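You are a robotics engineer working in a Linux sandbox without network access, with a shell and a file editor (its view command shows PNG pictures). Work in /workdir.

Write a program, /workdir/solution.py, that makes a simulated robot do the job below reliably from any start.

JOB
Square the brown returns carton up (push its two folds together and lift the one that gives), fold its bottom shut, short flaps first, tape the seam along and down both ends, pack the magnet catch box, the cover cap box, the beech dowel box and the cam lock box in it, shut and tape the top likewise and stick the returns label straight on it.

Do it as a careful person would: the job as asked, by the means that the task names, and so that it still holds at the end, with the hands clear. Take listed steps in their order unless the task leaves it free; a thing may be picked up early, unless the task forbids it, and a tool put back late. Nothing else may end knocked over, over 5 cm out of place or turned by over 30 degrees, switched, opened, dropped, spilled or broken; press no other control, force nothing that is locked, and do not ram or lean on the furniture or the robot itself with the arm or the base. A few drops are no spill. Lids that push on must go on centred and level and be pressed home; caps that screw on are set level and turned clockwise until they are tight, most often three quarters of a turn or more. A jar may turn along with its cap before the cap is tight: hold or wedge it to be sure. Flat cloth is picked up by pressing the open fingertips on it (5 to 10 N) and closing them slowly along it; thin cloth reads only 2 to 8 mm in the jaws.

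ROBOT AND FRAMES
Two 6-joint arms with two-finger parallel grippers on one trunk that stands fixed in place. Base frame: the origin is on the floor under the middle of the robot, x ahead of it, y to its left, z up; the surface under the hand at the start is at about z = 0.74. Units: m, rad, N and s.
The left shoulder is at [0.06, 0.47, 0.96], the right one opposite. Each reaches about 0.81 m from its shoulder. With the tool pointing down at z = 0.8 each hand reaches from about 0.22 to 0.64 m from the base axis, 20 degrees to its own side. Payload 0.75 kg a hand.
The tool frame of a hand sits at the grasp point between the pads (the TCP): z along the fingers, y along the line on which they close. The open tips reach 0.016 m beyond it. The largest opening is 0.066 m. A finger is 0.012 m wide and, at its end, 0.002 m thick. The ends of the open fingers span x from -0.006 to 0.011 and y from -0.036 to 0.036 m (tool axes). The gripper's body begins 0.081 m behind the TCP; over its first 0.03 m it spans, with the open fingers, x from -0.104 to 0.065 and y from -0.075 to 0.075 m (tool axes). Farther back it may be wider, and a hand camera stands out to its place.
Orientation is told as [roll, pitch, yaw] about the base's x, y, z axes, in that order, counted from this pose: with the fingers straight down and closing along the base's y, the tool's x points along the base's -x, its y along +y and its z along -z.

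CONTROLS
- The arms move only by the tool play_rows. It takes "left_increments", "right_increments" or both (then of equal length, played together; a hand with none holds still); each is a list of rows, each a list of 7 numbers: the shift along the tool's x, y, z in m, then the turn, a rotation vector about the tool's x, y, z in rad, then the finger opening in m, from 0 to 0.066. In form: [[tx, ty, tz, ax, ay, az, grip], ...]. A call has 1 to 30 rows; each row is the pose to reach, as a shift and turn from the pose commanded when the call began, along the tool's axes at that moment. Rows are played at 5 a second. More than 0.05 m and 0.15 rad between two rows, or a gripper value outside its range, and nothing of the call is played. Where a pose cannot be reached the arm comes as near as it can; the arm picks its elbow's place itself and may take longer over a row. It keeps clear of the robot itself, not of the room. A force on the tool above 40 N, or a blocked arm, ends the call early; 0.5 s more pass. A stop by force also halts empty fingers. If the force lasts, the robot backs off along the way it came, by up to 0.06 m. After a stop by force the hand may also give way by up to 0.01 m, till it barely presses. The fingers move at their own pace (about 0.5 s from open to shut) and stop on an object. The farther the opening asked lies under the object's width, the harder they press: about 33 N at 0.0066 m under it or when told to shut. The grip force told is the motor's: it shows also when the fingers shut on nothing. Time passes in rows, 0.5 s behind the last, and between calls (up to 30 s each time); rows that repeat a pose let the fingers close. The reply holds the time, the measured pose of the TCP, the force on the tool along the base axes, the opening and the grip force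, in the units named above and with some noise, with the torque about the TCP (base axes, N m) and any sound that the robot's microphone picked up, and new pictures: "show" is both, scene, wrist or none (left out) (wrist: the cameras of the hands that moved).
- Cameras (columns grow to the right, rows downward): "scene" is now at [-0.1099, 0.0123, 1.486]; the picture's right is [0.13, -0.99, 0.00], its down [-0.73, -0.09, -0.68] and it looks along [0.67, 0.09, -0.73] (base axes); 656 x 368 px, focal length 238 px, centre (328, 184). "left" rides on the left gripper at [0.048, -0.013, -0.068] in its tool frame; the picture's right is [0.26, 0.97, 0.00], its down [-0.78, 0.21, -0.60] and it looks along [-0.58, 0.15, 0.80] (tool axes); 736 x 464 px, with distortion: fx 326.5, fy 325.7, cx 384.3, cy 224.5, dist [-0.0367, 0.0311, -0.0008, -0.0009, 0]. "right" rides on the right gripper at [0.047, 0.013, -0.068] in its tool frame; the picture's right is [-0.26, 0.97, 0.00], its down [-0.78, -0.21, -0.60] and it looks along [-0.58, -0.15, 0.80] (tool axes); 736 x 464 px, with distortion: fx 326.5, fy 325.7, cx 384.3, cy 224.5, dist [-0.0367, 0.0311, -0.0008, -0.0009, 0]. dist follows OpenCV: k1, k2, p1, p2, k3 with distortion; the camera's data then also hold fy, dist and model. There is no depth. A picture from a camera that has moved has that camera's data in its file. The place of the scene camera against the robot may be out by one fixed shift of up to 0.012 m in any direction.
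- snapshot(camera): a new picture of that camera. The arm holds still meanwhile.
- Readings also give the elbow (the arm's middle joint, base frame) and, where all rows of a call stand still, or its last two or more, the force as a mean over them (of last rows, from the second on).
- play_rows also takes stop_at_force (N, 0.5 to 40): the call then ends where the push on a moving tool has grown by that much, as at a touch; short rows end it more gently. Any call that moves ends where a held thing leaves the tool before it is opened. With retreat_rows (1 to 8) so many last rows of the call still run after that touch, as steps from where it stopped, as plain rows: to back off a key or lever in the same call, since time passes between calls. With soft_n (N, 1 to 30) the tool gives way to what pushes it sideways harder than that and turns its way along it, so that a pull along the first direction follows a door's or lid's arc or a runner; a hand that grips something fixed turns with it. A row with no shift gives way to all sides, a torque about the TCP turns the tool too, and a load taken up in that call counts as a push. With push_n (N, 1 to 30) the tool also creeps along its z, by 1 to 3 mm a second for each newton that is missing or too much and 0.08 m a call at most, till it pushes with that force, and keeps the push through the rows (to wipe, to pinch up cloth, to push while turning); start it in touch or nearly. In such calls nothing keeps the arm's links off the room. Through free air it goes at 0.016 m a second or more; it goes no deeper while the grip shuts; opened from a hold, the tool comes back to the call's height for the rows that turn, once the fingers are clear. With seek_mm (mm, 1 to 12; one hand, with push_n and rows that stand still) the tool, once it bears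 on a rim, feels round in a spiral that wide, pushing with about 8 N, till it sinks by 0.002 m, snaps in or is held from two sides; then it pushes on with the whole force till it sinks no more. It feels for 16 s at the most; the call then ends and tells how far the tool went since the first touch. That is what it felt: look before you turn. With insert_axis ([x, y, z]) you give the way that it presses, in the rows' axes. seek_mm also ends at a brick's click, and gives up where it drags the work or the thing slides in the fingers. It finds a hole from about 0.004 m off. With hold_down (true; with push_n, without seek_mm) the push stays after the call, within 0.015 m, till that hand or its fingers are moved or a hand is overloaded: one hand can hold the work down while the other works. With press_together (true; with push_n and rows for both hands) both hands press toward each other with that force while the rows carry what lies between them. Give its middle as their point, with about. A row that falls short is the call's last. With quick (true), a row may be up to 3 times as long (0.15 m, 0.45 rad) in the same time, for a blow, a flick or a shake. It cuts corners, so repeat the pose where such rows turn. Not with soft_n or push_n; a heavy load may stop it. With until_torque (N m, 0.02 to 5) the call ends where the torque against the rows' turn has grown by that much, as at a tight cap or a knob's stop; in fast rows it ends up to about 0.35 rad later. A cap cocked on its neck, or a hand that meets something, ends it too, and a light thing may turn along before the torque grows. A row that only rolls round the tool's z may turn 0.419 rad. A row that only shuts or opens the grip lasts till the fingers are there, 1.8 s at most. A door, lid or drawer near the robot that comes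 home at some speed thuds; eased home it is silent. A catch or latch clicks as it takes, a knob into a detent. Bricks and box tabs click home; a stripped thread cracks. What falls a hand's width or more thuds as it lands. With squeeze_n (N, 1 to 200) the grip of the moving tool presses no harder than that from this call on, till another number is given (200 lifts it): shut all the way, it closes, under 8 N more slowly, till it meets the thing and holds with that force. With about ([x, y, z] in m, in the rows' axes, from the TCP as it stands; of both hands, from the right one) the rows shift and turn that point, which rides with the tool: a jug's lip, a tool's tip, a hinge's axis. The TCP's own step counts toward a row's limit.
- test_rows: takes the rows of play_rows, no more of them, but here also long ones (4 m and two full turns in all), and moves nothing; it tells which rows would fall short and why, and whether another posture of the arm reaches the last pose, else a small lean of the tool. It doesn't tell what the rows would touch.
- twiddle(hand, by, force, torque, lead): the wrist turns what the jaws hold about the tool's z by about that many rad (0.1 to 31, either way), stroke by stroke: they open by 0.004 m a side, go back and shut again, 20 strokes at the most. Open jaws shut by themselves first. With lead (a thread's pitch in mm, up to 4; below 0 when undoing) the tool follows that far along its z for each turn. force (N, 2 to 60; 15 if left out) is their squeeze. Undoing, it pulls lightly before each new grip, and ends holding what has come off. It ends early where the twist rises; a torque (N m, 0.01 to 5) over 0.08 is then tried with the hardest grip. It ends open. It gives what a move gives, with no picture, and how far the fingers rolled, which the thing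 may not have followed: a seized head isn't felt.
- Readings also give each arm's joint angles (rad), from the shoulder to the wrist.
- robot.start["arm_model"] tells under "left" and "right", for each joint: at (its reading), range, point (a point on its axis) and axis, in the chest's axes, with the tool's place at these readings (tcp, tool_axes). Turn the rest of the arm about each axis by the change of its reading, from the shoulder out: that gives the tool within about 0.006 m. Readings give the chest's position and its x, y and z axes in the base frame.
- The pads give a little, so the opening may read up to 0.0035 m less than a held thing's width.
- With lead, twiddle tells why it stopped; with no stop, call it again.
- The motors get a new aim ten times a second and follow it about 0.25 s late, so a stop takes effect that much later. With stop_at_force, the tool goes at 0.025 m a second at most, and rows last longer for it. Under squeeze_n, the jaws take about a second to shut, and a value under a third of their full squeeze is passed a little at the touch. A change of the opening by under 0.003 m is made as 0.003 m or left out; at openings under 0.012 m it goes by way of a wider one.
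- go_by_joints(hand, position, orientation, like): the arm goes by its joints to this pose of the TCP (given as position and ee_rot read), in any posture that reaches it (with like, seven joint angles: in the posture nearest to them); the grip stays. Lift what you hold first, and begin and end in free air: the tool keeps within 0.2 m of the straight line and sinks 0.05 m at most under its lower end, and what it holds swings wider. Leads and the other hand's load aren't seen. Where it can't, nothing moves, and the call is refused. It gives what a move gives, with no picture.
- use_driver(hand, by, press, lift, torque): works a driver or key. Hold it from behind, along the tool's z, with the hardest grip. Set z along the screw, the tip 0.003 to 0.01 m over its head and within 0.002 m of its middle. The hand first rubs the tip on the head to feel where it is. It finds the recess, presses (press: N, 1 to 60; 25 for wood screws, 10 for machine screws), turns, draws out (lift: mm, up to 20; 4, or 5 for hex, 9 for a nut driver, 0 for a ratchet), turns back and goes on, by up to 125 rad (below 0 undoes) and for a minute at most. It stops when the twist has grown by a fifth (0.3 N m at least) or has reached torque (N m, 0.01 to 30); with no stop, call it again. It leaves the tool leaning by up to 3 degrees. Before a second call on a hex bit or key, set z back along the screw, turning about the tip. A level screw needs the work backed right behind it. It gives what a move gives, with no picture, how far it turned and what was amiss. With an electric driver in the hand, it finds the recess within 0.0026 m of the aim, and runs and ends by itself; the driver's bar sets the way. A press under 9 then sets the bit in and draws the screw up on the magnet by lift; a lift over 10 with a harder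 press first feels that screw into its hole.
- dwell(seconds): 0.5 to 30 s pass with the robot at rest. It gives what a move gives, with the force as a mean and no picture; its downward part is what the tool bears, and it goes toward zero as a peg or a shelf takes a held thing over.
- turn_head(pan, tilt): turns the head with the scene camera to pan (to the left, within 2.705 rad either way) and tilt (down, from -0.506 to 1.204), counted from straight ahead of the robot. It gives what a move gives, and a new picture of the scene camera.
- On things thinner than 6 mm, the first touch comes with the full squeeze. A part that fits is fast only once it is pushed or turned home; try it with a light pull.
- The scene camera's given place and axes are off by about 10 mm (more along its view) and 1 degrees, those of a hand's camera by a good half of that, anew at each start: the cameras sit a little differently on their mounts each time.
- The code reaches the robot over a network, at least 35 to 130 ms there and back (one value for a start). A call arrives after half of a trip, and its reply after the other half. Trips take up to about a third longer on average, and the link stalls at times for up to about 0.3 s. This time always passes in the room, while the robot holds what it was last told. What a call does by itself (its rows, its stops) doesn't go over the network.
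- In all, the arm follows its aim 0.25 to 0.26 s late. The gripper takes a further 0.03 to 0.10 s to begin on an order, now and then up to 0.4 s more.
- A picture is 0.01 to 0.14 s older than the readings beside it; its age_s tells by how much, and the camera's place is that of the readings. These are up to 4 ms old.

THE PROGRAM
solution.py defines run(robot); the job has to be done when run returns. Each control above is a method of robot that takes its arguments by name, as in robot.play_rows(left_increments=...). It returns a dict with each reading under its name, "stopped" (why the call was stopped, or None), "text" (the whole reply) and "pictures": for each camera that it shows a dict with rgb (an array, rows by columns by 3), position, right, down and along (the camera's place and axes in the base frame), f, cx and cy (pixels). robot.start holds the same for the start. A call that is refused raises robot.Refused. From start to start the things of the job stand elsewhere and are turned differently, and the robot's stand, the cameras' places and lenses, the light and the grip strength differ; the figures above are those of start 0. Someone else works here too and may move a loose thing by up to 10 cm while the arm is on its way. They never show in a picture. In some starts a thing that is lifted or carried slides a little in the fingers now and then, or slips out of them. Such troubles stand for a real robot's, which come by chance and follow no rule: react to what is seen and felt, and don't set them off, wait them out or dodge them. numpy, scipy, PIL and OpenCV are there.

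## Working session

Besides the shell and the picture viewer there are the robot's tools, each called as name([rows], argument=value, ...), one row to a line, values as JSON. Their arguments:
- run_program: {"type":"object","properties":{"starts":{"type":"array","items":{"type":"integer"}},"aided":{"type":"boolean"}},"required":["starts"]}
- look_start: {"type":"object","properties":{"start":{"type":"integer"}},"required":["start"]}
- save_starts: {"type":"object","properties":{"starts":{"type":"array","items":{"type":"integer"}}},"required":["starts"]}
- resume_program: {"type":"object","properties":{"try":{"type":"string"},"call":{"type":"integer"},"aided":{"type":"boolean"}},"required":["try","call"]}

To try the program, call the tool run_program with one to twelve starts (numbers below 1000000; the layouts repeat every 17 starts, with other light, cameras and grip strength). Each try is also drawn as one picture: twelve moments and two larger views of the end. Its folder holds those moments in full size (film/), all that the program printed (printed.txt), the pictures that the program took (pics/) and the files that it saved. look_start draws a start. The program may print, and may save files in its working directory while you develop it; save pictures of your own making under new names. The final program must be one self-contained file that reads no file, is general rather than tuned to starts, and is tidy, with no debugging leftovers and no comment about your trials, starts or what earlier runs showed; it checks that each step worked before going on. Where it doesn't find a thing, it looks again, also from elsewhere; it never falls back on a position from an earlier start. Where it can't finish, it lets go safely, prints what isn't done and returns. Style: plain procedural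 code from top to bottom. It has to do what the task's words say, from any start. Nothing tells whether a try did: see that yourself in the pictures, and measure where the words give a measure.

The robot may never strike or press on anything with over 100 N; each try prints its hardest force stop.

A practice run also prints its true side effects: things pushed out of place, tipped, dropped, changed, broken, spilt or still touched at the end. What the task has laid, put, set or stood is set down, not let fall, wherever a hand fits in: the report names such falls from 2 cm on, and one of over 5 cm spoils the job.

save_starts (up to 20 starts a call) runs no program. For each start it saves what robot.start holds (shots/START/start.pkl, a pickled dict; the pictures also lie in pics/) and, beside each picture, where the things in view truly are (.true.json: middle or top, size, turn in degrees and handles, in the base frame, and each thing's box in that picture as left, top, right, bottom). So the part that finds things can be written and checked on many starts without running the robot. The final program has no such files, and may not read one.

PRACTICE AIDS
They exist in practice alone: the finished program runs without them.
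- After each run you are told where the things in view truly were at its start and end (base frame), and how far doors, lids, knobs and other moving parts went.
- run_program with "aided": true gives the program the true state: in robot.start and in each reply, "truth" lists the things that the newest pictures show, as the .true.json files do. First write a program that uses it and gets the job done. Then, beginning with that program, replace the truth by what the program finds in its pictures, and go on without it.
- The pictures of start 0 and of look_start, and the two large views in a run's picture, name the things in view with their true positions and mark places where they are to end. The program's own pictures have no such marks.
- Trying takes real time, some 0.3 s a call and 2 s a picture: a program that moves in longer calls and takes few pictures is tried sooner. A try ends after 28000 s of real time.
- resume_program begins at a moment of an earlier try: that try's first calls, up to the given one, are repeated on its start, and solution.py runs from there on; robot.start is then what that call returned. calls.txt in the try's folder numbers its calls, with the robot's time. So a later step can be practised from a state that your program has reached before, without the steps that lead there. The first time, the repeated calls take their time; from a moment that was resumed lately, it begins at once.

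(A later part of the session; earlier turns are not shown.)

run_program(starts=[121,127,141,147,154,159,165,167,168,157,155,161], aided=true)

```text
start 121: the program ran to its end; ended at 1564 s after 863 calls; force stops 0; side effects: none; picture: runs/091_start121/film.png
truly, at the start (base frame, m): brown returns carton middle [0.43, -0.004, 0.742], turned -88.0 degrees; magnet catch box middle [0.354, 0.286, 0.767], turned -71.0 degrees; brown returns carton inside top [0.385, -0.005, 0.818], turned -88.0 degrees; cover cap box middle [0.388, 0.188, 0.767], turned -71.0 degrees; beech dowel box middle [0.444, 0.318, 0.767], turned -71.0 degrees; cam lock box middle [0.478, 0.22, 0.767], turned -71.0 degrees; returns label middle [0.551, -0.317, 0.815], turned -78.0 degrees; brown returns carton front bottom flap middle [0.341, -0.007, 0.742], turned to 0.0 degrees (shut 90.0, open 0.0); brown returns carton left bottom flap middle [0.344, 0.024, 0.748], turned to 0.0 degrees (shut 90.0, open 0.0); brown returns carton back bottom flap middle [0.346, -0.156, 0.751], turned to 0.0 degrees (shut 90.0, open 0.0); brown returns carton left wall middle [0.429, 0.026, 0.748], turned to 2.0 degrees (shut 90.0, open 0.0); brown returns carton back wall middle [0.434, -0.153, 0.751], turned to 178.0 degrees (shut 90.0, open 0.0); brown returns carton left top flap middle [0.514, 0.029, 0.748], turned to 0.0 degrees (shut 90.0, open 0.0); brown returns carton front top flap middle [0.518, -0.001, 0.742], turned to 0.0 degrees (shut 90.0, open 0.0); brown returns carton back top flap middle [0.523, -0.151, 0.751], turned to 0.0 degrees (shut 90.0, open 0.0); returns board middle [0.416, 0.253, 0.744], turned -71.0 degrees
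truly, at the end (base frame, m): brown returns carton middle [0.42, 0.032, 0.792], turned -37.0 degrees; returns label middle [0.358, -0.05, 0.845], turned 53.0 degrees; returns board middle [0.415, 0.258, 0.744], turned -71.0 degrees; brown returns carton back top flap middle [0.354, -0.062, 0.843], turned to 90.4 degrees (shut 90.0, open 0.0); brown returns carton back wall middle [0.331, -0.093, 0.792], turned to 91.8 degrees (shut 90.0, open 0.0); label feeder middle [0.577, -0.312, 0.777], turned -78.0 degrees
truly, parts that move: brown returns carton front bottom flap turns from 90 (shut) to 0 (open) degrees: 0 at the start, -3.2 to 90.4 on the way, 90.2 at the end; brown returns carton left bottom flap turns from 90 (shut) to 0 (open) degrees: 0 at the start, 0 to 154.7 on the way, 89.7 at the end; brown returns carton back bottom flap turns from 90 (shut) to 0 (open) degrees: 0 at the start, -2.8 to 90.5 on the way, 90 at the end; brown returns carton left wall turns from 90 (shut) to 0 (open) degrees: 2 at the start, 2 to 135 on the way, 88.2 at the end; brown returns carton back wall turns from 90 (shut) to 0 (open) degrees: 178 at the start, 45 to 178 on the way, 91.8 at the end; brown returns carton left top flap turns from 90 (shut) to 0 (open) degrees: 0 at the start, 0 to 155 on the way, 92.2 at the end; brown returns carton front top flap turns from 90 (shut) to 0 (open) degrees: 0 at the start, -68.2 to 90.4 on the way, 90.4 at the end; brown returns carton back top flap turns from 90 (shut) to 0 (open) degrees: 0 at the start, -69.7 to 90.5 on the way, 90.4 at the end

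start 127: the program ran to its end; ended at 1681 s after 897 calls; force stops 0; side effects: none; picture: runs/091_start127/film.png
truly, at the start (base frame, m): brown returns carton middle [0.401, -0.129, 0.742], turned -96.0 degrees; magnet catch box middle [0.298, 0.171, 0.767], turned -44.0 degrees; brown returns carton inside top [0.357, -0.125, 0.818], turned -96.0 degrees; cover cap box middle [0.374, 0.099, 0.767], turned -44.0 degrees; beech dowel box middle [0.365, 0.241, 0.767], turned -44.0 degrees; cam lock box middle [0.44, 0.169, 0.767], turned -44.0 degrees; returns label middle [0.526, -0.411, 0.815], turned -103.0 degrees; returns board middle [0.369, 0.17, 0.744], turned -44.0 degrees; brown returns carton back wall middle [0.386, -0.278, 0.751], turned to 178.0 degrees (shut 90.0, open 0.0); brown returns carton back bottom flap middle [0.298, -0.27, 0.751], turned to 0.0 degrees (shut 90.0, open 0.0); brown returns carton left wall middle [0.404, -0.099, 0.748], turned to 2.0 degrees (shut 90.0, open 0.0); brown returns carton front bottom flap middle [0.313, -0.12, 0.742], turned to 0.0 degrees (shut 90.0, open 0.0); brown returns carton left bottom flap middle [0.319, -0.091, 0.748], turned to 0.0 degrees (shut 90.0, open 0.0); brown returns carton back top flap middle [0.475, -0.287, 0.751], turned to 0.0 degrees (shut 90.0, open 0.0); brown returns carton front top flap middle [0.489, -0.138, 0.742], turned to 0.0 degrees (shut 90.0, open 0.0); brown returns carton left top flap middle [0.488, -0.108, 0.748], turned to 0.0 degrees (shut 90.0, open 0.0)
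truly, at the end (base frame, m): brown returns carton middle [0.417, -0.02, 0.792], turned -43.0 degrees; returns label middle [0.343, -0.093, 0.845], turned 48.0 degrees; red tape gun middle [0.417, -0.597, 0.769], turned 9.0 degrees; brown returns carton back top flap middle [0.34, -0.106, 0.843], turned to 90.2 degrees (shut 90.0, open 0.0); brown returns carton back wall middle [0.314, -0.134, 0.792], turned to 91.3 degrees (shut 90.0, open 0.0); brown returns carton right top flap middle [0.415, -0.124, 0.837], turned to 92.8 degrees (shut 90.0, open 0.0); label feeder middle [0.552, -0.416, 0.777], turned -103.0 degrees; returns board middle [0.376, 0.176, 0.744], turned -45.0 degrees; brown returns carton right wall middle [0.443, -0.15, 0.792], turned to 88.7 degrees (shut 90.0, open 0.0)
truly, parts that move: brown returns carton back wall turns from 90 (shut) to 0 (open) degrees: 178 at the start, 45 to 178 on the way, 91.3 at the end; brown returns carton back bottom flap turns from 90 (shut) to 0 (open) degrees: 0 at the start, -2.7 to 90.5 on the way, 90 at the end; brown returns carton left wall turns from 90 (shut) to 0 (open) degrees: 2 at the start, 2 to 135 on the way, 88.7 at the end; brown returns carton front bottom flap turns from 90 (shut) to 0 (open) degrees: 0 at the start, -3.8 to 90.4 on the way, 90.1 at the end; brown returns carton left bottom flap turns from 90 (shut) to 0 (open) degrees: 0 at the start, 0 to 154.9 on the way, 89.7 at the end; brown returns carton back top flap turns from 90 (shut) to 0 (open) degrees: 0 at the start, -67.2 to 90.6 on the way, 90.2 at the end; brown returns carton front top flap turns from 90 (shut) to 0 (open) degrees: 0 at the start, -66.1 to 90.6 on the way, 90.4 at the end; brown returns carton left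 top flap turns from 90 (shut) to 0 (open) degrees: 0 at the start, -0.4 to 154.9 on the way, 93.1 at the end

start 141: the program ran to its end; ended at 2008 s after 1021 calls; force stops 0; side effects: none; picture: runs/091_start141/film.png
truly, at the start (base frame, m): brown returns carton middle [0.364, -0.015, 0.742], turned -63.0 degrees; magnet catch box middle [0.408, 0.401, 0.767], turned 179.0 degrees; brown returns carton inside top [0.325, -0.035, 0.818], turned -63.0 degrees; cover cap box middle [0.304, 0.403, 0.767], turned 179.0 degrees; beech dowel box middle [0.406, 0.305, 0.767], turned 179.0 degrees; cam lock box middle [0.302, 0.307, 0.767], turned 179.0 degrees; returns label middle [0.501, -0.325, 0.815], turned -75.0 degrees; returns board middle [0.355, 0.354, 0.744], turned 179.0 degrees; brown returns carton left bottom flap middle [0.275, -0.027, 0.748], turned to 0.0 degrees (shut 90.0, open 0.0); brown returns carton left wall middle [0.351, 0.012, 0.748], turned to 2.0 degrees (shut 90.0, open 0.0); brown returns carton front bottom flap middle [0.285, -0.056, 0.742], turned to 0.0 degrees (shut 90.0, open 0.0); brown returns carton left top flap middle [0.426, 0.051, 0.748], turned to 0.0 degrees (shut 90.0, open 0.0); brown returns carton front top flap middle [0.443, 0.025, 0.742], turned to 0.0 degrees (shut 90.0, open 0.0); brown returns carton back bottom flap middle [0.354, -0.189, 0.751], turned to 0.0 degrees (shut 90.0, open 0.0); brown returns carton back wall middle [0.433, -0.148, 0.751], turned to 178.0 degrees (shut 90.0, open 0.0); pink polishing cloth middle [0.678, 0.457, 0.756], its own corners [[0.552, 0.421, 0.742], [0.648, 0.474, 0.741], [0.77, 0.567, 0.741], [0.734, 0.392, 0.741]], 24% lying open
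truly, at the end (base frame, m): brown returns carton middle [0.384, 0.025, 0.792], turned -35.0 degrees; magnet catch box middle [0.387, -0.024, 0.765], turned -122.0 degrees; cover cap box middle [0.345, 0.005, 0.764], turned -122.0 degrees; beech dowel box middle [0.343, -0.086, 0.765], turned 54.0 degrees; cam lock box middle [0.301, -0.056, 0.764], turned 54.0 degrees; returns label middle [0.501, -0.325, 0.815], turned -75.0 degrees; returns board middle [0.355, 0.354, 0.744], turned 179.0 degrees; red tape gun middle [0.466, -0.489, 0.769], turned 0.0 degrees; brown returns carton back top flap middle [0.318, -0.078, 0.866], turned to 53.3 degrees (shut 90.0, open 0.0); label feeder middle [0.526, -0.318, 0.777], turned -75.0 degrees; brown returns carton back wall middle [0.3, -0.103, 0.792], turned to 91.8 degrees (shut 90.0, open 0.0); brown returns carton right top flap middle [0.398, -0.079, 0.837], turned to 92.7 degrees (shut 90.0, open 0.0)
truly, parts that move: brown returns carton left bottom flap turns from 90 (shut) to 0 (open) degrees: 0 at the start, 0 to 154.5 on the way, 89.7 at the end; brown returns carton left wall turns from 90 (shut) to 0 (open) degrees: 2 at the start, 2 to 135 on the way, 88.2 at the end; brown returns carton front bottom flap turns from 90 (shut) to 0 (open) degrees: 0 at the start, -3.4 to 90.4 on the way, 90.2 at the end; brown returns carton left top flap turns from 90 (shut) to 0 (open) degrees: 0 at the start, 0 to 154.8 on the way, 92.2 at the end; brown returns carton front top flap turns from 90 (shut) to 0 (open) degrees: 0 at the start, -69.9 to 90.4 on the way, 53.3 at the end; brown returns carton back bottom flap turns from 90 (shut) to 0 (open) degrees: 0 at the start, -2.5 to 90.5 on the way, 90 at the end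; brown returns carton back wall turns from 90 (shut) to 0 (open) degrees: 178 at the start, 45 to 178 on the way, 91.8 at the end; brown returns carton back top flap turns from 90 (shut) to 0 (open) degrees: 0 at the start, -71.2 to 90.5 on the way, 53.3 at the end
FAILED <run_path>.Trouble: the tape gun cannot be brought to the seam

start 147: the program ran to its end; ended at 1787 s after 844 calls; force stops 0; side effects: none; picture: runs/091_start147/film.png
truly, at the start (base frame, m): brown returns carton middle [0.397, -0.028, 0.742], turned -92.0 degrees; magnet catch box middle [0.382, 0.161, 0.767], turned 71.0 degrees; brown returns carton inside top [0.352, -0.026, 0.818], turned -92.0 degrees; cover cap box middle [0.417, 0.259, 0.767], turned 71.0 degrees; beech dowel box middle [0.292, 0.193, 0.767], turned 71.0 degrees; cam lock box middle [0.326, 0.291, 0.767], turned 71.0 degrees; returns label middle [0.497, -0.375, 0.815], turned -77.0 degrees; returns board middle [0.354, 0.226, 0.744], turned 71.0 degrees; brown returns carton back bottom flap middle [0.301, -0.174, 0.751], turned to 0.0 degrees (shut 90.0, open 0.0); brown returns carton back wall middle [0.39, -0.178, 0.751], turned to 178.0 degrees (shut 90.0, open 0.0); brown returns carton front bottom flap middle [0.308, -0.024, 0.742], turned to 0.0 degrees (shut 90.0, open 0.0); brown returns carton left bottom flap middle [0.313, 0.006, 0.748], turned to 0.0 degrees (shut 90.0, open 0.0); brown returns carton left wall middle [0.398, 0.002, 0.748], turned to 2.0 degrees (shut 90.0, open 0.0); brown returns carton back top flap middle [0.479, -0.181, 0.751], turned to 0.0 degrees (shut 90.0, open 0.0); brown returns carton front top flap middle [0.485, -0.032, 0.742], turned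 to 0.0 degrees (shut 90.0, open 0.0); brown returns carton left top flap middle [0.483, -0.001, 0.748], turned to 0.0 degrees (shut 90.0, open 0.0)
truly, at the end (base frame, m): brown returns carton middle [0.436, 0.005, 0.792], turned -45.0 degrees; returns label middle [0.362, -0.069, 0.845], turned 45.0 degrees; red tape gun middle [0.419, -0.553, 0.769], turned -1.0 degrees; returns board middle [0.355, 0.226, 0.744], turned 71.0 degrees; label feeder middle [0.523, -0.369, 0.777], turned -77.0 degrees; brown returns carton back top flap middle [0.358, -0.08, 0.843], turned to 90.3 degrees (shut 90.0, open 0.0); brown returns carton back wall middle [0.331, -0.107, 0.792], turned to 92.1 degrees (shut 90.0, open 0.0); brown returns carton right top flap middle [0.432, -0.1, 0.837], turned to 92.9 degrees (shut 90.0, open 0.0)
truly, parts that move: brown returns carton back bottom flap turns from 90 (shut) to 0 (open) degrees: 0 at the start, -3.1 to 90.5 on the way, 90 at the end; brown returns carton back wall turns from 90 (shut) to 0 (open) degrees: 178 at the start, 45 to 178 on the way, 92.1 at the end; brown returns carton front bottom flap turns from 90 (shut) to 0 (open) degrees: 0 at the start, -3.3 to 90.4 on the way, 90.1 at the end; brown returns carton left bottom flap turns from 90 (shut) to 0 (open) degrees: 0 at the start, 0 to 155 on the way, 89.7 at the end; brown returns carton left wall turns from 90 (shut) to 0 (open) degrees: 2 at the start, 2 to 135 on the way, 87.9 at the end; brown returns carton back top flap turns from 90 (shut) to 0 (open) degrees: 0 at the start, -70.1 to 90.5 on the way, 90.3 at the end; brown returns carton front top flap turns from 90 (shut) to 0 (open) degrees: 0 at the start, -67.5 to 90.5 on the way, 90.4 at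 the end; brown returns carton left top flap turns from 90 (shut) to 0 (open) degrees: 0 at the start, 0 to 155.2 on the way, 92.5 at the end

start 154: the program ran to its end; ended at 1734 s after 885 calls; force stops 0; side effects: none; picture: runs/091_start154/film.png
truly, at the start (base frame, m): brown returns carton middle [0.459, 0.054, 0.742], turned -82.0 degrees; magnet catch box middle [0.353, 0.4, 0.767], turned -98.0 degrees; brown returns carton inside top [0.415, 0.048, 0.818], turned -82.0 degrees; cover cap box middle [0.338, 0.297, 0.767], turned -98.0 degrees; beech dowel box middle [0.448, 0.386, 0.767], turned -98.0 degrees; cam lock box middle [0.433, 0.283, 0.767], turned -98.0 degrees; returns label middle [0.517, -0.276, 0.815], turned -77.0 degrees; brown returns carton front bottom flap middle [0.371, 0.042, 0.742], turned to 0.0 degrees (shut 90.0, open 0.0); brown returns carton left bottom flap middle [0.37, 0.072, 0.748], turned to 0.0 degrees (shut 90.0, open 0.0); brown returns carton back bottom flap middle [0.391, -0.107, 0.751], turned to 0.0 degrees (shut 90.0, open 0.0); returns board middle [0.393, 0.341, 0.744], turned -98.0 degrees; brown returns carton left wall middle [0.455, 0.084, 0.748], turned to 2.0 degrees (shut 90.0, open 0.0); brown returns carton back wall middle [0.479, -0.095, 0.751], turned to 178.0 degrees (shut 90.0, open 0.0); brown returns carton left top flap middle [0.539, 0.095, 0.748], turned to 0.0 degrees (shut 90.0, open 0.0); brown returns carton front top flap middle [0.547, 0.066, 0.742], turned to 0.0 degrees (shut 90.0, open 0.0); brown returns carton back top flap middle [0.567, -0.083, 0.751], turned to 0.0 degrees (shut 90.0, open 0.0)
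truly, at the end (base frame, m): brown returns carton middle [0.399, 0.076, 0.792], turned -40.0 degrees; returns label middle [0.332, 0.0, 0.845], turned 51.0 degrees; returns board middle [0.393, 0.341, 0.744], turned -98.0 degrees; red tape gun middle [0.436, -0.448, 0.769], turned -7.0 degrees; label feeder middle [0.542, -0.27, 0.777], turned -77.0 degrees; brown returns carton left top flap middle [0.299, 0.06, 0.837], turned to 92.8 degrees (shut 90.0, open 0.0); brown returns carton left wall middle [0.269, 0.084, 0.792], turned to 88.5 degrees (shut 90.0, open 0.0)
truly, parts that move: brown returns carton front bottom flap turns from 90 (shut) to 0 (open) degrees: 0 at the start, -2.6 to 90.4 on the way, 90 at the end; brown returns carton left bottom flap turns from 90 (shut) to 0 (open) degrees: 0 at the start, 0 to 154.6 on the way, 89.7 at the end; brown returns carton back bottom flap turns from 90 (shut) to 0 (open) degrees: 0 at the start, -2.1 to 90.5 on the way, 90 at the end; brown returns carton left wall turns from 90 (shut) to 0 (open) degrees: 2 at the start, 2 to 135 on the way, 88.5 at the end; brown returns carton back wall turns from 90 (shut) to 0 (open) degrees: 178 at the start, 45 to 178 on the way, 91.5 at the end; brown returns carton left top flap turns from 90 (shut) to 0 (open) degrees: 0 at the start, 0 to 155.1 on the way, 92.8 at the end; brown returns carton front top flap turns from 90 (shut) to 0 (open) degrees: 0 at the start, -68.2 to 90.6 on the way, 90.4 at the end; brown returns carton back top flap turns from 90 (shut) to 0 (open) degrees: 0 at the start, -68.3 to 90.5 on the way, 90.4 at the end

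start 159: the program ran to its end; ended at 1397 s after 773 calls; force stops 0; side effects: none; picture: runs/091_start159/film.png
truly, at the start (base frame, m): brown returns carton middle [0.405, -0.039, 0.742], turned -62.0 degrees; magnet catch box middle [0.489, 0.278, 0.767], turned -87.0 degrees; brown returns carton inside top [0.366, -0.06, 0.818], turned -62.0 degrees; cover cap box middle [0.495, 0.175, 0.767], turned -87.0 degrees; beech dowel box middle [0.585, 0.283, 0.767], turned -87.0 degrees; cam lock box middle [0.591, 0.18, 0.767], turned -87.0 degrees; returns label middle [0.611, -0.362, 0.815], turned -82.0 degrees; returns board middle [0.54, 0.229, 0.744], turned -87.0 degrees; brown returns carton left top flap middle [0.466, 0.028, 0.748], turned to 0.0 degrees (shut 90.0, open 0.0); brown returns carton left bottom flap middle [0.316, -0.053, 0.748], turned to 0.0 degrees (shut 90.0, open 0.0); brown returns carton left wall middle [0.391, -0.013, 0.748], turned to 2.0 degrees (shut 90.0, open 0.0); brown returns carton front bottom flap middle [0.327, -0.081, 0.742], turned to 0.0 degrees (shut 90.0, open 0.0); brown returns carton front top flap middle [0.484, 0.003, 0.742], turned to 0.0 degrees (shut 90.0, open 0.0); brown returns carton back bottom flap middle [0.398, -0.213, 0.751], turned to 0.0 degrees (shut 90.0, open 0.0); brown returns carton back wall middle [0.476, -0.171, 0.751], turned to 178.0 degrees (shut 90.0, open 0.0); brown returns carton back top flap middle [0.554, -0.129, 0.751], turned to 0.0 degrees (shut 90.0, open 0.0)
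truly, at the end (base frame, m): brown returns carton middle [0.435, 0.006, 0.792], turned -45.0 degrees; returns label middle [0.36, -0.068, 0.845], turned 44.0 degrees; brown returns carton back top flap middle [0.357, -0.079, 0.843], turned to 90.3 degrees (shut 90.0, open 0.0); brown returns carton back wall middle [0.33, -0.106, 0.792], turned to 92.1 degrees (shut 90.0, open 0.0); red tape gun middle [0.519, -0.553, 0.769], turned 10.0 degrees; brown returns carton right top flap middle [0.43, -0.1, 0.838], turned to 92.2 degrees (shut 90.0, open 0.0)
truly, parts that move: brown returns carton left top flap turns from 90 (shut) to 0 (open) degrees: 0 at the start, -0.3 to 154.8 on the way, 92.5 at the end; brown returns carton left bottom flap turns from 90 (shut) to 0 (open) degrees: 0 at the start, 0 to 154.7 on the way, 89.7 at the end; brown returns carton left wall turns from 90 (shut) to 0 (open) degrees: 2 at the start, 2 to 135 on the way, 87.9 at the end; brown returns carton front bottom flap turns from 90 (shut) to 0 (open) degrees: 0 at the start, -2.5 to 90.4 on the way, 90.1 at the end; brown returns carton front top flap turns from 90 (shut) to 0 (open) degrees: 0 at the start, -68 to 90.5 on the way, 90.4 at the end; brown returns carton back bottom flap turns from 90 (shut) to 0 (open) degrees: 0 at the start, -2.1 to 90.5 on the way, 90 at the end; brown returns carton back wall turns from 90 (shut) to 0 (open) degrees: 178 at the start, 45 to 178 on the way, 92.1 at the end; brown returns carton back top flap turns from 90 (shut) to 0 (open) degrees: 0 at the start, -68.9 to 90.4 on the way, 90.3 at the end

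start 165: the program ran to its end; ended at 1620 s after 817 calls; force stops 0; side effects: none; picture: runs/091_start165/film.png
truly, at the start (base frame, m): brown returns carton middle [0.435, 0.002, 0.742], turned -98.0 degrees; magnet catch box middle [0.451, 0.276, 0.767], turned 118.0 degrees; brown returns carton inside top [0.391, 0.008, 0.818], turned -98.0 degrees; cover cap box middle [0.402, 0.368, 0.767], turned 118.0 degrees; beech dowel box middle [0.366, 0.231, 0.767], turned 118.0 degrees; cam lock box middle [0.317, 0.323, 0.767], turned 118.0 degrees; returns label middle [0.484, -0.359, 0.815], turned -89.0 degrees; returns board middle [0.384, 0.299, 0.744], turned 118.0 degrees; brown returns carton back bottom flap middle [0.327, -0.135, 0.751], turned to 0.0 degrees (shut 90.0, open 0.0); brown returns carton front bottom flap middle [0.347, 0.014, 0.742], turned to 0.0 degrees (shut 90.0, open 0.0); brown returns carton left bottom flap middle [0.355, 0.043, 0.748], turned to 0.0 degrees (shut 90.0, open 0.0); brown returns carton back wall middle [0.415, -0.147, 0.751], turned to 178.0 degrees (shut 90.0, open 0.0); brown returns carton left wall middle [0.439, 0.032, 0.748], turned to 2.0 degrees (shut 90.0, open 0.0); brown returns carton back top flap middle [0.503, -0.158, 0.751], turned to 0.0 degrees (shut 90.0, open 0.0); brown returns carton front top flap middle [0.523, -0.01, 0.742], turned to 0.0 degrees (shut 90.0, open 0.0); brown returns carton left top flap middle [0.523, 0.021, 0.748], turned to 0.0 degrees (shut 90.0, open 0.0)
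truly, at the end (base frame, m): brown returns carton middle [0.441, -0.001, 0.792], turned -46.0 degrees; returns label middle [0.369, -0.075, 0.845], turned 44.0 degrees; returns board middle [0.383, 0.302, 0.744], turned 118.0 degrees; red tape gun middle [0.445, -0.549, 0.769], turned -11.0 degrees; label feeder middle [0.51, -0.358, 0.777], turned -89.0 degrees; brown returns carton back top flap middle [0.363, -0.086, 0.843], turned to 90.4 degrees (shut 90.0, open 0.0); brown returns carton back wall middle [0.336, -0.113, 0.792], turned to 92.5 degrees (shut 90.0, open 0.0); brown returns carton right top flap middle [0.435, -0.107, 0.837], turned to 92.7 degrees (shut 90.0, open 0.0)
truly, parts that move: brown returns carton back bottom flap turns from 90 (shut) to 0 (open) degrees: 0 at the start, -3.7 to 90.4 on the way, 90 at the end; brown returns carton front bottom flap turns from 90 (shut) to 0 (open) degrees: 0 at the start, -4 to 90.4 on the way, 90.2 at the end; brown returns carton left bottom flap turns from 90 (shut) to 0 (open) degrees: 0 at the start, 0 to 155.1 on the way, 89.7 at the end; brown returns carton back wall turns from 90 (shut) to 0 (open) degrees: 178 at the start, 45 to 178 on the way, 92.5 at the end; brown returns carton left wall turns from 90 (shut) to 0 (open) degrees: 2 at the start, 2 to 135 on the way, 87.5 at the end; brown returns carton back top flap turns from 90 (shut) to 0 (open) degrees: 0 at the start, -71.6 to 90.4 on the way, 90.4 at the end; brown returns carton front top flap turns from 90 (shut) to 0 (open) degrees: 0 at the start, -70.7 to 90.4 on the way, 90.3 at the end; brown returns carton left top flap turns from 90 (shut) to 0 (open) degrees: 0 at the start, 0 to 155.2 on the way, 92.4 at the end

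start 167: the program ran to its end; ended at 1595 s after 845 calls; force stops 0; side effects: none; picture: runs/091_start167/film.png
truly, at the start (base frame, m): brown returns carton middle [0.439, -0.075, 0.742], turned -109.0 degrees; magnet catch box middle [0.431, 0.14, 0.767], turned -4.0 degrees; brown returns carton inside top [0.397, -0.06, 0.818], turned -109.0 degrees; cover cap box middle [0.535, 0.132, 0.767], turned -4.0 degrees; beech dowel box middle [0.439, 0.236, 0.767], turned -4.0 degrees; cam lock box middle [0.543, 0.228, 0.767], turned -4.0 degrees; returns label middle [0.558, -0.411, 0.815], turned -84.0 degrees; brown returns carton back bottom flap middle [0.306, -0.186, 0.751], turned to 0.0 degrees (shut 90.0, open 0.0); brown returns carton front bottom flap middle [0.356, -0.045, 0.742], turned to 0.0 degrees (shut 90.0, open 0.0); brown returns carton left bottom flap middle [0.369, -0.018, 0.748], turned to 0.0 degrees (shut 90.0, open 0.0); brown returns carton back wall middle [0.39, -0.216, 0.751], turned to 178.0 degrees (shut 90.0, open 0.0); returns board middle [0.487, 0.184, 0.744], turned -4.0 degrees; brown returns carton left wall middle [0.45, -0.046, 0.748], turned to 2.0 degrees (shut 90.0, open 0.0); brown returns carton back top flap middle [0.473, -0.246, 0.751], turned to 0.0 degrees (shut 90.0, open 0.0); brown returns carton left top flap middle [0.53, -0.074, 0.748], turned to 0.0 degrees (shut 90.0, open 0.0); brown returns carton front top flap middle [0.523, -0.104, 0.742], turned to 0.0 degrees (shut 90.0, open 0.0)
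truly, at the end (base frame, m): brown returns carton middle [0.43, 0.003, 0.792], turned -43.0 degrees; returns label middle [0.355, -0.072, 0.845], turned 47.0 degrees; red tape gun middle [0.449, -0.617, 0.769], turned -2.0 degrees; brown returns carton back top flap middle [0.354, -0.085, 0.843], turned to 90.3 degrees (shut 90.0, open 0.0); brown returns carton back wall middle [0.328, -0.112, 0.792], turned to 92.1 degrees (shut 90.0, open 0.0); brown returns carton right top flap middle [0.428, -0.103, 0.838], turned to 92.4 degrees (shut 90.0, open 0.0); label feeder middle [0.584, -0.409, 0.777], turned -84.0 degrees
truly, parts that move: brown returns carton back bottom flap turns from 90 (shut) to 0 (open) degrees: 0 at the start, -4.2 to 90.5 on the way, 90 at the end; brown returns carton front bottom flap turns from 90 (shut) to 0 (open) degrees: 0 at the start, -3.9 to 90.4 on the way, 90.1 at the end; brown returns carton left bottom flap turns from 90 (shut) to 0 (open) degrees: 0 at the start, 0 to 154.5 on the way, 89.7 at the end; brown returns carton back wall turns from 90 (shut) to 0 (open) degrees: 178 at the start, 45 to 178 on the way, 92.1 at the end; brown returns carton left wall turns from 90 (shut) to 0 (open) degrees: 2 at the start, 2 to 135 on the way, 87.9 at the end; brown returns carton back top flap turns from 90 (shut) to 0 (open) degrees: 0 at the start, -71.3 to 90.4 on the way, 90.3 at the end; brown returns carton left top flap turns from 90 (shut) to 0 (open) degrees: 0 at the start, 0 to 154.6 on the way, 92 at the end; brown returns carton front top flap turns from 90 (shut) to 0 (open) degrees: 0 at the start, -66.4 to 90.5 on the way, 90.4 at the end

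start 168: the program ran to its end; ended at 369 s after 219 calls; force stops 0; side effects: returns board was pushed out of place; picture: runs/091_start168/film.png
truly, at the start (base frame, m): brown returns carton middle [0.41, 0.105, 0.742], turned -90.0 degrees; magnet catch box middle [0.467, 0.423, 0.767], turned 164.0 degrees; brown returns carton inside top [0.365, 0.105, 0.818], turned -90.0 degrees; cover cap box middle [0.367, 0.451, 0.767], turned 164.0 degrees; beech dowel box middle [0.441, 0.331, 0.767], turned 164.0 degrees; cam lock box middle [0.341, 0.359, 0.767], turned 164.0 degrees; returns label middle [0.514, -0.235, 0.815], turned -90.0 degrees; brown returns carton back bottom flap middle [0.321, -0.045, 0.751], turned to 0.0 degrees (shut 90.0, open 0.0); brown returns carton front bottom flap middle [0.321, 0.105, 0.742], turned to 0.0 degrees (shut 90.0, open 0.0); brown returns carton left bottom flap middle [0.325, 0.135, 0.748], turned to 0.0 degrees (shut 90.0, open 0.0); returns board middle [0.404, 0.391, 0.744], turned 164.0 degrees; brown returns carton back wall middle [0.41, -0.045, 0.751], turned to 178.0 degrees (shut 90.0, open 0.0); brown returns carton left wall middle [0.41, 0.135, 0.748], turned to 2.0 degrees (shut 90.0, open 0.0); brown returns carton back top flap middle [0.499, -0.045, 0.751], turned to 0.0 degrees (shut 90.0, open 0.0); brown returns carton front top flap middle [0.499, 0.105, 0.742], turned to 0.0 degrees (shut 90.0, open 0.0); brown returns carton left top flap middle [0.495, 0.135, 0.748], turned to 0.0 degrees (shut 90.0, open 0.0)
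truly, at the end (base frame, m): magnet catch box middle [0.484, 0.486, 0.767], turned 165.0 degrees; brown returns carton inside top [0.322, 0.16, 0.818], turned -89.0 degrees; cover cap box middle [0.383, 0.513, 0.767], turned 165.0 degrees; beech dowel box middle [0.459, 0.393, 0.767], turned 165.0 degrees; cam lock box middle [0.358, 0.42, 0.767], turned 165.0 degrees; returns label middle [0.514, -0.235, 0.815], turned -90.0 degrees; returns board middle [0.421, 0.453, 0.744], turned 165.0 degrees; red tape gun middle [0.44, -0.37, 0.769], turned 0.0 degrees; brown returns carton left bottom flap middle [0.282, 0.19, 0.748], turned to 0.0 degrees (shut 90.0, open 0.0); brown returns carton left wall middle [0.366, 0.191, 0.748], turned to 2.0 degrees (shut 90.0, open 0.0); brown returns carton front bottom flap middle [0.278, 0.16, 0.742], turned to 0.0 degrees (shut 90.0, open 0.0); brown returns carton left top flap middle [0.451, 0.192, 0.748], turned to 0.0 degrees (shut 90.0, open 0.0); label feeder middle [0.54, -0.235, 0.777], turned -90.0 degrees
truly, parts that move: brown returns carton back bottom flap turns from 90 (shut) to 0 (open) degrees: 0 at the start, 0 to 0 on the way, 0 at the end; brown returns carton front bottom flap turns from 90 (shut) to 0 (open) degrees: 0 at the start, 0 to 0 on the way, 0 at the end; brown returns carton left bottom flap turns from 90 (shut) to 0 (open) degrees: 0 at the start, 0 to 0 on the way, 0 at the end; brown returns carton back wall turns from 90 (shut) to 0 (open) degrees: 178 at the start, 178 to 178 on the way, 178 at the end; brown returns carton left wall turns from 90 (shut) to 0 (open) degrees: 2 at the start, 2 to 2 on the way, 2 at the end; brown returns carton back top flap turns from 90 (shut) to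 0 (open) degrees: 0 at the start, 0 to 0 on the way, 0 at the end; brown returns carton front top flap turns from 90 (shut) to 0 (open) degrees: 0 at the start, 0 to 0 on the way, 0 at the end; brown returns carton left top flap turns from 90 (shut) to 0 (open) degrees: 0 at the start, 0 to 0 on the way, 0 at the end
FAILED <run_path>.Trouble: there is no room to open the carton

start 157: the program ran to its end; ended at 1644 s after 852 calls; force stops 0; side effects: none; picture: runs/091_start157/film.png
truly, at the start (base frame, m): brown returns carton middle [0.455, -0.047, 0.742], turned -91.0 degrees; magnet catch box middle [0.429, 0.153, 0.767], turned 26.0 degrees; brown returns carton inside top [0.41, -0.046, 0.818], turned -91.0 degrees; cover cap box middle [0.523, 0.198, 0.767], turned 26.0 degrees; beech dowel box middle [0.387, 0.239, 0.767], turned 26.0 degrees; cam lock box middle [0.481, 0.285, 0.767], turned 26.0 degrees; returns label middle [0.532, -0.366, 0.815], turned -99.0 degrees; brown returns carton back bottom flap middle [0.364, -0.196, 0.751], turned to 0.0 degrees (shut 90.0, open 0.0); returns board middle [0.455, 0.219, 0.744], turned 26.0 degrees; brown returns carton front bottom flap middle [0.366, -0.046, 0.742], turned to 0.0 degrees (shut 90.0, open 0.0); brown returns carton left bottom flap middle [0.37, -0.016, 0.748], turned to 0.0 degrees (shut 90.0, open 0.0); brown returns carton back wall middle [0.453, -0.197, 0.751], turned to 178.0 degrees (shut 90.0, open 0.0); brown returns carton left wall middle [0.455, -0.017, 0.748], turned to 2.0 degrees (shut 90.0, open 0.0); brown returns carton back top flap middle [0.541, -0.198, 0.751], turned to 0.0 degrees (shut 90.0, open 0.0); brown returns carton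 left top flap middle [0.54, -0.018, 0.748], turned to 0.0 degrees (shut 90.0, open 0.0); brown returns carton front top flap middle [0.544, -0.048, 0.742], turned to 0.0 degrees (shut 90.0, open 0.0)
truly, at the end (base frame, m): brown returns carton middle [0.436, 0.008, 0.792], turned -44.0 degrees; returns label middle [0.362, -0.065, 0.845], turned 45.0 degrees; red tape gun middle [0.483, -0.53, 0.769], turned 4.0 degrees; returns board middle [0.45, 0.229, 0.744], turned 24.0 degrees; label feeder middle [0.558, -0.37, 0.777], turned -99.0 degrees; brown returns carton back top flap middle [0.358, -0.078, 0.843], turned to 90.3 degrees (shut 90.0, open 0.0); brown returns carton back wall middle [0.332, -0.105, 0.792], turned to 91.9 degrees (shut 90.0, open 0.0); brown returns carton right top flap middle [0.432, -0.098, 0.837], turned to 92.9 degrees (shut 90.0, open 0.0)
truly, parts that move: brown returns carton back bottom flap turns from 90 (shut) to 0 (open) degrees: 0 at the start, -2 to 90.5 on the way, 90 at the end; brown returns carton front bottom flap turns from 90 (shut) to 0 (open) degrees: 0 at the start, -2.5 to 90.4 on the way, 90 at the end; brown returns carton left bottom flap turns from 90 (shut) to 0 (open) degrees: 0 at the start, 0 to 154.6 on the way, 89.7 at the end; brown returns carton back wall turns from 90 (shut) to 0 (open) degrees: 178 at the start, 45 to 178 on the way, 91.9 at the end; brown returns carton left wall turns from 90 (shut) to 0 (open) degrees: 2 at the start, 2 to 135 on the way, 88.1 at the end; brown returns carton back top flap turns from 90 (shut) to 0 (open) degrees: 0 at the start, -75 to 90.4 on the way, 90.3 at the end; brown returns carton left top flap turns from 90 (shut) to 0 (open) degrees: 0 at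 the start, 0 to 154.8 on the way, 92.1 at the end; brown returns carton front top flap turns from 90 (shut) to 0 (open) degrees: 0 at the start, -72.2 to 90.5 on the way, 90.4 at the end

start 155: the program ran to its end; ended at 444 s after 209 calls; force stops 0; side effects: none; picture: runs/091_start155/film.png
truly, at the start (base frame, m): brown returns carton middle [0.43, -0.004, 0.742], turned -88.0 degrees; magnet catch box middle [0.354, 0.286, 0.767], turned -71.0 degrees; brown returns carton inside top [0.385, -0.005, 0.818], turned -88.0 degrees; cover cap box middle [0.388, 0.188, 0.767], turned -71.0 degrees; beech dowel box middle [0.444, 0.318, 0.767], turned -71.0 degrees; cam lock box middle [0.478, 0.22, 0.767], turned -71.0 degrees; returns label middle [0.551, -0.317, 0.815], turned -78.0 degrees; brown returns carton front bottom flap middle [0.341, -0.007, 0.742], turned to 0.0 degrees (shut 90.0, open 0.0); brown returns carton left bottom flap middle [0.344, 0.024, 0.748], turned to 0.0 degrees (shut 90.0, open 0.0); brown returns carton back bottom flap middle [0.346, -0.156, 0.751], turned to 0.0 degrees (shut 90.0, open 0.0); returns board middle [0.416, 0.253, 0.744], turned -71.0 degrees; brown returns carton left wall middle [0.429, 0.026, 0.748], turned to 2.0 degrees (shut 90.0, open 0.0); brown returns carton back wall middle [0.434, -0.153, 0.751], turned to 178.0 degrees (shut 90.0, open 0.0); brown returns carton left top flap middle [0.514, 0.029, 0.748], turned to 0.0 degrees (shut 90.0, open 0.0); brown returns carton front top flap middle [0.518, -0.001, 0.742], turned to 0.0 degrees (shut 90.0, open 0.0); brown returns carton back top flap middle [0.523, -0.151, 0.751], turned to 0.0 degrees (shut 90.0, open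 0.0)
truly, at the end (base frame, m): brown returns carton middle [0.437, -0.049, 0.742], turned -80.0 degrees; magnet catch box middle [0.354, 0.286, 0.767], turned -71.0 degrees; brown returns carton inside top [0.393, -0.056, 0.818], turned -80.0 degrees; cover cap box middle [0.388, 0.188, 0.767], turned -71.0 degrees; beech dowel box middle [0.444, 0.318, 0.767], turned -71.0 degrees; cam lock box middle [0.478, 0.22, 0.767], turned -71.0 degrees; returns label middle [0.551, -0.317, 0.815], turned -78.0 degrees; brown returns carton right bottom flap middle [0.371, -0.168, 0.818], turned to 0.0 degrees (shut 90.0, open 0.0); returns board middle [0.416, 0.253, 0.744], turned -71.0 degrees; brown returns carton back bottom flap middle [0.349, -0.064, 0.895], turned to 0.0 degrees (shut 90.0, open 0.0); brown returns carton right wall middle [0.455, -0.154, 0.819], turned to 89.7 degrees (shut 90.0, open 0.0); brown returns carton back wall middle [0.437, -0.049, 0.895], turned to 90.3 degrees (shut 90.0, open 0.0); label feeder middle [0.577, -0.312, 0.777], turned -78.0 degrees
truly, parts that move: brown returns carton front bottom flap turns from 90 (shut) to 0 (open) degrees: 0 at the start, 0 to 0.6 on the way, 0.6 at the end; brown returns carton left bottom flap turns from 90 (shut) to 0 (open) degrees: 0 at the start, 0 to 0.2 on the way, 0.2 at the end; brown returns carton back bottom flap turns from 90 (shut) to 0 (open) degrees: 0 at the start, 0 to 0 on the way, 0 at the end; brown returns carton left wall turns from 90 (shut) to 0 (open) degrees: 2 at the start, 2 to 135 on the way, 89.7 at the end; brown returns carton back wall turns from 90 (shut) to 0 (open) degrees: 178 at the start, 45 to 178 on the way, 90.3 at the end; brown returns carton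 left top flap turns from 90 (shut) to 0 (open) degrees: 0 at the start, 0 to 0 on the way, 0 at the end; brown returns carton front top flap turns from 90 (shut) to 0 (open) degrees: 0 at the start, 0 to 1.3 on the way, 1.3 at the end; brown returns carton back top flap turns from 90 (shut) to 0 (open) degrees: 0 at the start, 0 to 0 on the way, 0 at the end
FAILED <run_path>.Trouble: there is no room to turn the carton

start 161: the program ran to its end; ended at 1034 s after 593 calls; force stops 0; side effects: returns board was pushed out of place; picture: runs/091_start161/film.png
truly, at the start (base frame, m): brown returns carton middle [0.401, -0.129, 0.742], turned -96.0 degrees; magnet catch box middle [0.298, 0.171, 0.767], turned -44.0 degrees; brown returns carton inside top [0.357, -0.125, 0.818], turned -96.0 degrees; cover cap box middle [0.373, 0.1, 0.767], turned -44.0 degrees; beech dowel box middle [0.365, 0.241, 0.767], turned -44.0 degrees; cam lock box middle [0.44, 0.169, 0.767], turned -44.0 degrees; returns label middle [0.527, -0.41, 0.815], turned -103.0 degrees; returns board middle [0.369, 0.17, 0.744], turned -44.0 degrees; brown returns carton left bottom flap middle [0.319, -0.091, 0.748], turned to 0.0 degrees (shut 90.0, open 0.0); brown returns carton front bottom flap middle [0.313, -0.12, 0.742], turned to 0.0 degrees (shut 90.0, open 0.0); brown returns carton left wall middle [0.404, -0.099, 0.748], turned to 2.0 degrees (shut 90.0, open 0.0); brown returns carton back bottom flap middle [0.298, -0.27, 0.751], turned to 0.0 degrees (shut 90.0, open 0.0); brown returns carton left top flap middle [0.488, -0.107, 0.748], turned to 0.0 degrees (shut 90.0, open 0.0); brown returns carton back wall middle [0.386, -0.278,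 0.751], turned to 178.0 degrees (shut 90.0, open 0.0); brown returns carton front top flap middle [0.489, -0.138, 0.742], turned to 0.0 degrees (shut 90.0, open 0.0); brown returns carton back top flap middle [0.475, -0.287, 0.751], turned to 0.0 degrees (shut 90.0, open 0.0)
truly, at the end (base frame, m): brown returns carton middle [0.441, 0.052, 0.792], turned -57.0 degrees; magnet catch box middle [0.428, 0.001, 0.765], turned 35.0 degrees; brown returns carton inside top [0.377, 0.011, 0.748], turned -57.0 degrees; cover cap box middle [0.394, 0.052, 0.765], turned 34.0 degrees; beech dowel box middle [0.361, -0.036, 0.765], turned -148.0 degrees; cam lock box middle [0.329, 0.017, 0.765], turned -147.0 degrees; returns label middle [0.527, -0.41, 0.815], turned -103.0 degrees; brown returns carton left top flap middle [0.319, 0.099, 0.877], turned to -1.0 degrees (shut 90.0, open 0.0); red tape gun middle [0.419, -0.596, 0.769], turned 8.0 degrees; returns board middle [0.464, 0.268, 0.744], turned -44.0 degrees; label feeder middle [0.552, -0.416, 0.777], turned -103.0 degrees; brown returns carton back top flap middle [0.296, -0.047, 0.874], turned to -35.3 degrees (shut 90.0, open 0.0); brown returns carton right top flap middle [0.436, -0.081, 0.877], turned to 0.2 degrees (shut 90.0, open 0.0); brown returns carton left wall middle [0.319, 0.098, 0.792], turned to 88.3 degrees (shut 90.0, open 0.0)
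truly, parts that move: brown returns carton left bottom flap turns from 90 (shut) to 0 (open) degrees: 0 at the start, 0 to 154.6 on the way, 89.9 at the end; brown returns carton front bottom flap turns from 90 (shut) to 0 (open) degrees: 0 at the start, -3.5 to 90.4 on the way, 90.2 at the end; brown returns carton left wall turns from 90 (shut) to 0 (open) degrees: 2 at the start, 2 to 135 on the way, 88.3 at the end; brown returns carton back bottom flap turns from 90 (shut) to 0 (open) degrees: 0 at the start, -3.3 to 90.5 on the way, 90.2 at the end; brown returns carton left top flap turns from 90 (shut) to 0 (open) degrees: 0 at the start, -1.2 to 0 on the way, -1 at the end; brown returns carton back wall turns from 90 (shut) to 0 (open) degrees: 178 at the start, 45 to 178 on the way, 91.7 at the end; brown returns carton front top flap turns from 90 (shut) to 0 (open) degrees: 0 at the start, -65.9 to 3 on the way, -36.2 at the end; brown returns carton back top flap turns from 90 (shut) to 0 (open) degrees: 0 at the start, -64.9 to 5.1 on the way, -35.3 at the end
FAILED <run_path>.Trouble: the arms find no way into the carton
```

```bash
cd /workdir; for s in 168 155; do echo "#### $s"; grep -E "^==|PLACE|ready|TROUBLE|shove|places|   carton r|flat \[|LOST" runs/091_start$s/log.txt | sed -n '/make_room/,$p' | cut -c1-130 | uniq | head -32; done
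```

```text
#### 168
== make_room call 75 t=153 real 207
   PLACE pack the carton 0.41 (0.365 -0.010 133)
== square_up call 75 t=153 real 207
    flat [0.413 0.104] -0.2 misfit 0.8 ERR 
   PLACE open the carton 0.19 aside [19 67] 0.49
   shove left board 1.0
   board shoved [19 67] [-30 -283]
   TROUBLE a box is not to be seen
    flat [0.413 0.104] -0.2 misfit 0.8 ERR 
   PLACE get at the carton's folds 0.38 (0.383 0.124 -0)
   places draw the flat carton clear 1.0
    flat [0.413 0.104] -0.1 misfit 1.2 ERR [2.7 -0.7]
    flat [0.384 0.123] 0.7 misfit 0.9 ERR [3.3 -0.5]
   PLACE open the carton -inf 
   TROUBLE there is no room to open the carton
    flat [0.384 0.123] 0.7 misfit 1.1 ERR [3.3 -0.5]
   PLACE get at the carton's folds 0.42 (0.354 0.143 1)
   places draw the flat carton clear 1.0
    flat [0.384 0.123] 0.8 misfit 1.5 ERR [2.7 -0.6]
    flat [0.357 0.143] 0.4 misfit 0.2 ERR [3.5 -0.5]
   PLACE open the carton -inf 
   TROUBLE there is no room to open the carton
    flat [0.357 0.143] 0.4 misfit 0.3 ERR [3.5 -0.5]
   PLACE get at the carton's folds 0.13 (0.372 0.163 0)
   places draw the flat carton clear 1.0
    flat [0.357 0.142] 0.3 misfit 1.1 ERR [3.7 -0.8]
    flat [0.370 0.161] 0.6 misfit 0.9 ERR [3.6 -0.3]
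   PLACE open the carton -inf 
   TROUBLE there is no room to open the carton
#### 155
== make_room call 75 t=161 real 208
   PLACE pack the carton 0.48 (0.350 -0.030 126)
== square_up call 75 t=161 real 213
    flat [0.434 -0.004] 2.3 misfit 1.4 ERR [3.9 0.1]
   PLACE get at the carton's folds 0.28 (0.404 -0.004 2)
   places draw the flat carton clear 1.0
    flat [0.434 -0.003] 2.4 misfit 1.3 ERR [4.1 0.2]
    flat [0.406 -0.005] 2.4 misfit 1.4 ERR [4.5 -0.3]
   PLACE open the carton 0.09 aside [-18 52] 0.10
   PLACE open the carton 0.09 (0.391 -0.123 98)
   places get at the carton's folds 0.28
    flat [0.406 -0.004] 2.4 misfit 1.3 ERR [4.4 -0.1]
    carton r90 (0.395 -0.127 98.1) skew -1.3 flaps [0 -1 0 -0] share 0.72 ERR [9.7 -1.7] 0.3 skew -0.1
    carton r90 (0.395 -0.124 97.8) skew -3.5 flaps [0 -1 0 0] share 0.45 ERR [10.0 1.0] 0.1 skew -0.1
    carton r90 (0.496 -0.177 96.6) skew -64.3 flaps [0 0 0 -0] share 0.41 ERR [110.8 -51.7] -1.1 skew -0.1
== turn_upside_down call 159 t=267 real 408
   ready turn the carton 0.83
   PLACE turn the carton 0.48 (0.385 -0.060 100)
   places turn the carton 0.48
    carton r90 (0.393 -0.127 98.0) skew -1.3 flaps [0 -2 0 -1] share 0.71 ERR [8.1 -1.9] 0.3 skew -0.1
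    carton r180 (0.395 -0.056 100.6) skew 0.8 flaps [-0 1 -0 0] share 0.47 ERR [-41.8 -7.1] 0.9 skew -0.3
    carton r90 (0.444 -0.049 100.0) skew -1.1 flaps [0 -3 0 -0] share 0.79 ERR [7.5 -0.2] 0.3 skew -0.3
   TROUBLE the carton has not turned over
    carton r90 (0.444 -0.049 100.2) skew -1.1 flaps [0 -3 0 0] share 0.80 ERR [7.2 -0.1] 0.5 skew -0.3
   ready turn the carton -0.10
   PLACE turn the carton 0.48 (0.385 -0.060 100)
   PLACE turn the carton -inf 
   TROUBLE there is no room to turn the carton
    carton r90 (0.444 -0.049 100.2) skew -1.1 flaps [0 -3 -0 0] share 0.79 ERR [7.2 -0.1] 0.5 skew -0.3
   ready turn the carton -0.10
   PLACE turn the carton 0.48 (0.385 -0.060 100)
   PLACE turn the carton -inf 
```

```bash
cd /workdir; echo "#### 161"; grep -E "^==|PLACE|ready|TROUBLE|shove|closing|packing|LOST" runs/091_start161/log.txt | sed -n '/make_room/,$p' | cut -c1-130 | uniq | head -50;  echo "#### 141"; grep -E "^==|PLACE|ready|TROUBLE|in hand|taping|LOST" runs/091_start141/log.txt | sed -n '/tape_shut/,$p' | cut -c1-110 | grep -v -E "PLACE|ready" | head -60
```

```text
#### 161
== make_room call 71 t=131 real 169
   PLACE pack the carton -inf aside [49 50] 0.01
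   PLACE pack the carton -inf aside [49 50] [49 50] 0.50
   shove left board 0.56
   board shoved [49 50] [50 44]
   shove left board 1.0
   board shoved [49 50] [44 42]
   PLACE pack the carton 0.50 (0.365 -0.010 133)
== square_up call 112 t=204 real 287
   PLACE open the carton 0.50 (0.391 -0.080 95)
== turn_upside_down call 176 t=269 real 404
   ready turn the carton 0.01
   PLACE turn the carton 0.50 (0.385 -0.060 100)
   ready turn the carton 0.99
   PLACE turn the carton 0.50 (0.385 -0.060 100)
== fold_shut call 207 t=347 real 507
   ready shut the carton -inf
   PLACE shut the carton 0.50 (0.380 -0.050 135)
   ready shut the carton 0.94
== tape_shut call 261 t=452 real 642
   ready tape the carton 0.87
== tidy_gun call 349 t=589 real 877
== turn_on_side call 365 t=640 real 930
   ready turn the carton -0.79
   PLACE turn the carton 0.50 (0.385 -0.060 100)
   ready turn the carton 0.94
   PLACE turn the carton 0.47 (0.355 -0.080 93)
== turn_upright call 394 t=718 real 1031
   ready turn the carton 0.49
   PLACE turn the carton 0.47 (0.355 -0.080 93)
== open_top call 410 t=768 real 1106
   ready pack the carton -inf
   PLACE pack the carton 0.50 (0.365 -0.010 133)
   ready pack the carton 0.41
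== pack_boxes call 445 t=835 real 1188
   packing 0.81
   packing 0.78
   packing 0.85
   packing 0.82
== close_up_boxes call 558 t=987 real 1416
   closing up right -0.02
   TROUBLE the arms find no way into the carton
   closing up right -0.07
   TROUBLE the arms find no way into the carton
   closing up right -0.07
   TROUBLE the arms find no way into the carton
   closing up right -0.07
   TROUBLE the arms find no way into the carton
#### 141
== tape_shut call 231 t=407 real 593
   in hand 0.64 1 [4 -1 2 -0 36 -2] w21.7
   taping 0.96 turned 2
   in hand 0.48 24 [-1 0 -3 22 79 6] w21.7
   taping 1.00 turned 5
== tidy_gun call 313 t=544 real 831
   in hand 0.59 1 [4 -1 1 20 61 -25] w21.7
== turn_on_side call 330 t=597 real 898
== turn_upright call 360 t=698 real 1069
== open_top call 376 t=771 real 1247
== pack_boxes call 411 t=840 real 1332
== close_up_boxes call 520 t=994 real 1565
== fold_shut2 call 545 t=1037 real 1620
== tape_shut2 call 613 t=1171 real 1810
   in hand 0.52 1 [9 -2 4 -1 117 -17] w22.6
   taping 0.45 turned 7
   LOST stopped in row 1 (right hand): the held thing left the tool; the commanded pose is now the measured on
   in hand 0.61 1 [4 -1 2 -0 28 -7] w21.7
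   taping 0.45 turned 2
   in hand 0.53 24 [2 -0 0 -5 44 2] w21.7
   taping 0.45 turned 3
   in hand 0.46 3 [4 -2 1 -3 38 85] w22.6
   TROUBLE the tape gun is stuck
   in hand 0.55 1 [10 -1 2 -10 166 -3] w21.7
   in hand 0.63 1 [4 -1 1 -0 35 -4] w21.7
   taping -0.01 turned 2
   in hand 0.64 1 [4 -1 1 -0 34 -4] w21.7
   in hand 0.64 1 [5 -1 2 -0 29 -0] w21.7
   taping -0.01 turned 2
   in hand 0.64 1 [5 -1 2 -0 29 -1] w21.7
   in hand 0.66 1 [4 -1 2 -0 42 1] w21.7
   taping -0.03 turned 2
   in hand 0.64 1 [5 -1 2 -0 40 1] w21.7
   in hand 0.66 1 [5 -1 2 -0 34 -0] w21.7
   taping -0.01 turned 2
   in hand 0.66 1 [5 -1 2 -0 34 -1] w21.7
   in hand 0.64 1 [5 -1 1 -0 35 1] w21.7
   taping -0.03 turned 2
   in hand 0.66 1 [4 -1 1 -0 35 1] w21.7
   in hand 0.65 1 [5 -1 2 -0 33 1] w21.7
   taping -0.02 turned 2
   in hand 0.66 1 [5 -1 2 -0 32 1] w21.7
   TROUBLE the tape gun cannot be brought to the seam
   in hand 0.66 1 [4 -1 1 -0 42 2] w21.7
   taping -0.04 turned 2
   in hand 0.66 1 [4 -1 1 -0 41 2] w21.7
   in hand 0.66 1 [5 -1 3 -0 35 1] w21.7
   taping -0.01 turned 2
   in hand 0.63 1 [5 -1 2 -0 37 0] w21.7
   in hand 0.66 1 [5 -1 2 -0 39 1] w21.7
   taping -0.03 turned 2
   in hand 0.64 1 [5 -1 2 -0 38 1] w21.7
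   in hand 0.68 1 [5 -1 2 -0 26 -0] w21.7
   taping -0.00 turned 1
   in hand 0.65 1 [5 -1 2 -0 26 -1] w21.7
   in hand 0.66 1 [5 -1 2 -0 30 0] w21.7
   taping -0.01 turned 2
   in hand 0.66 1 [5 -1 2 -0 30 0] w21.7
   in hand 0.65 1 [-0 -2 -14 0 198 -7] w21.7
   taping -1.17 turned 11
```

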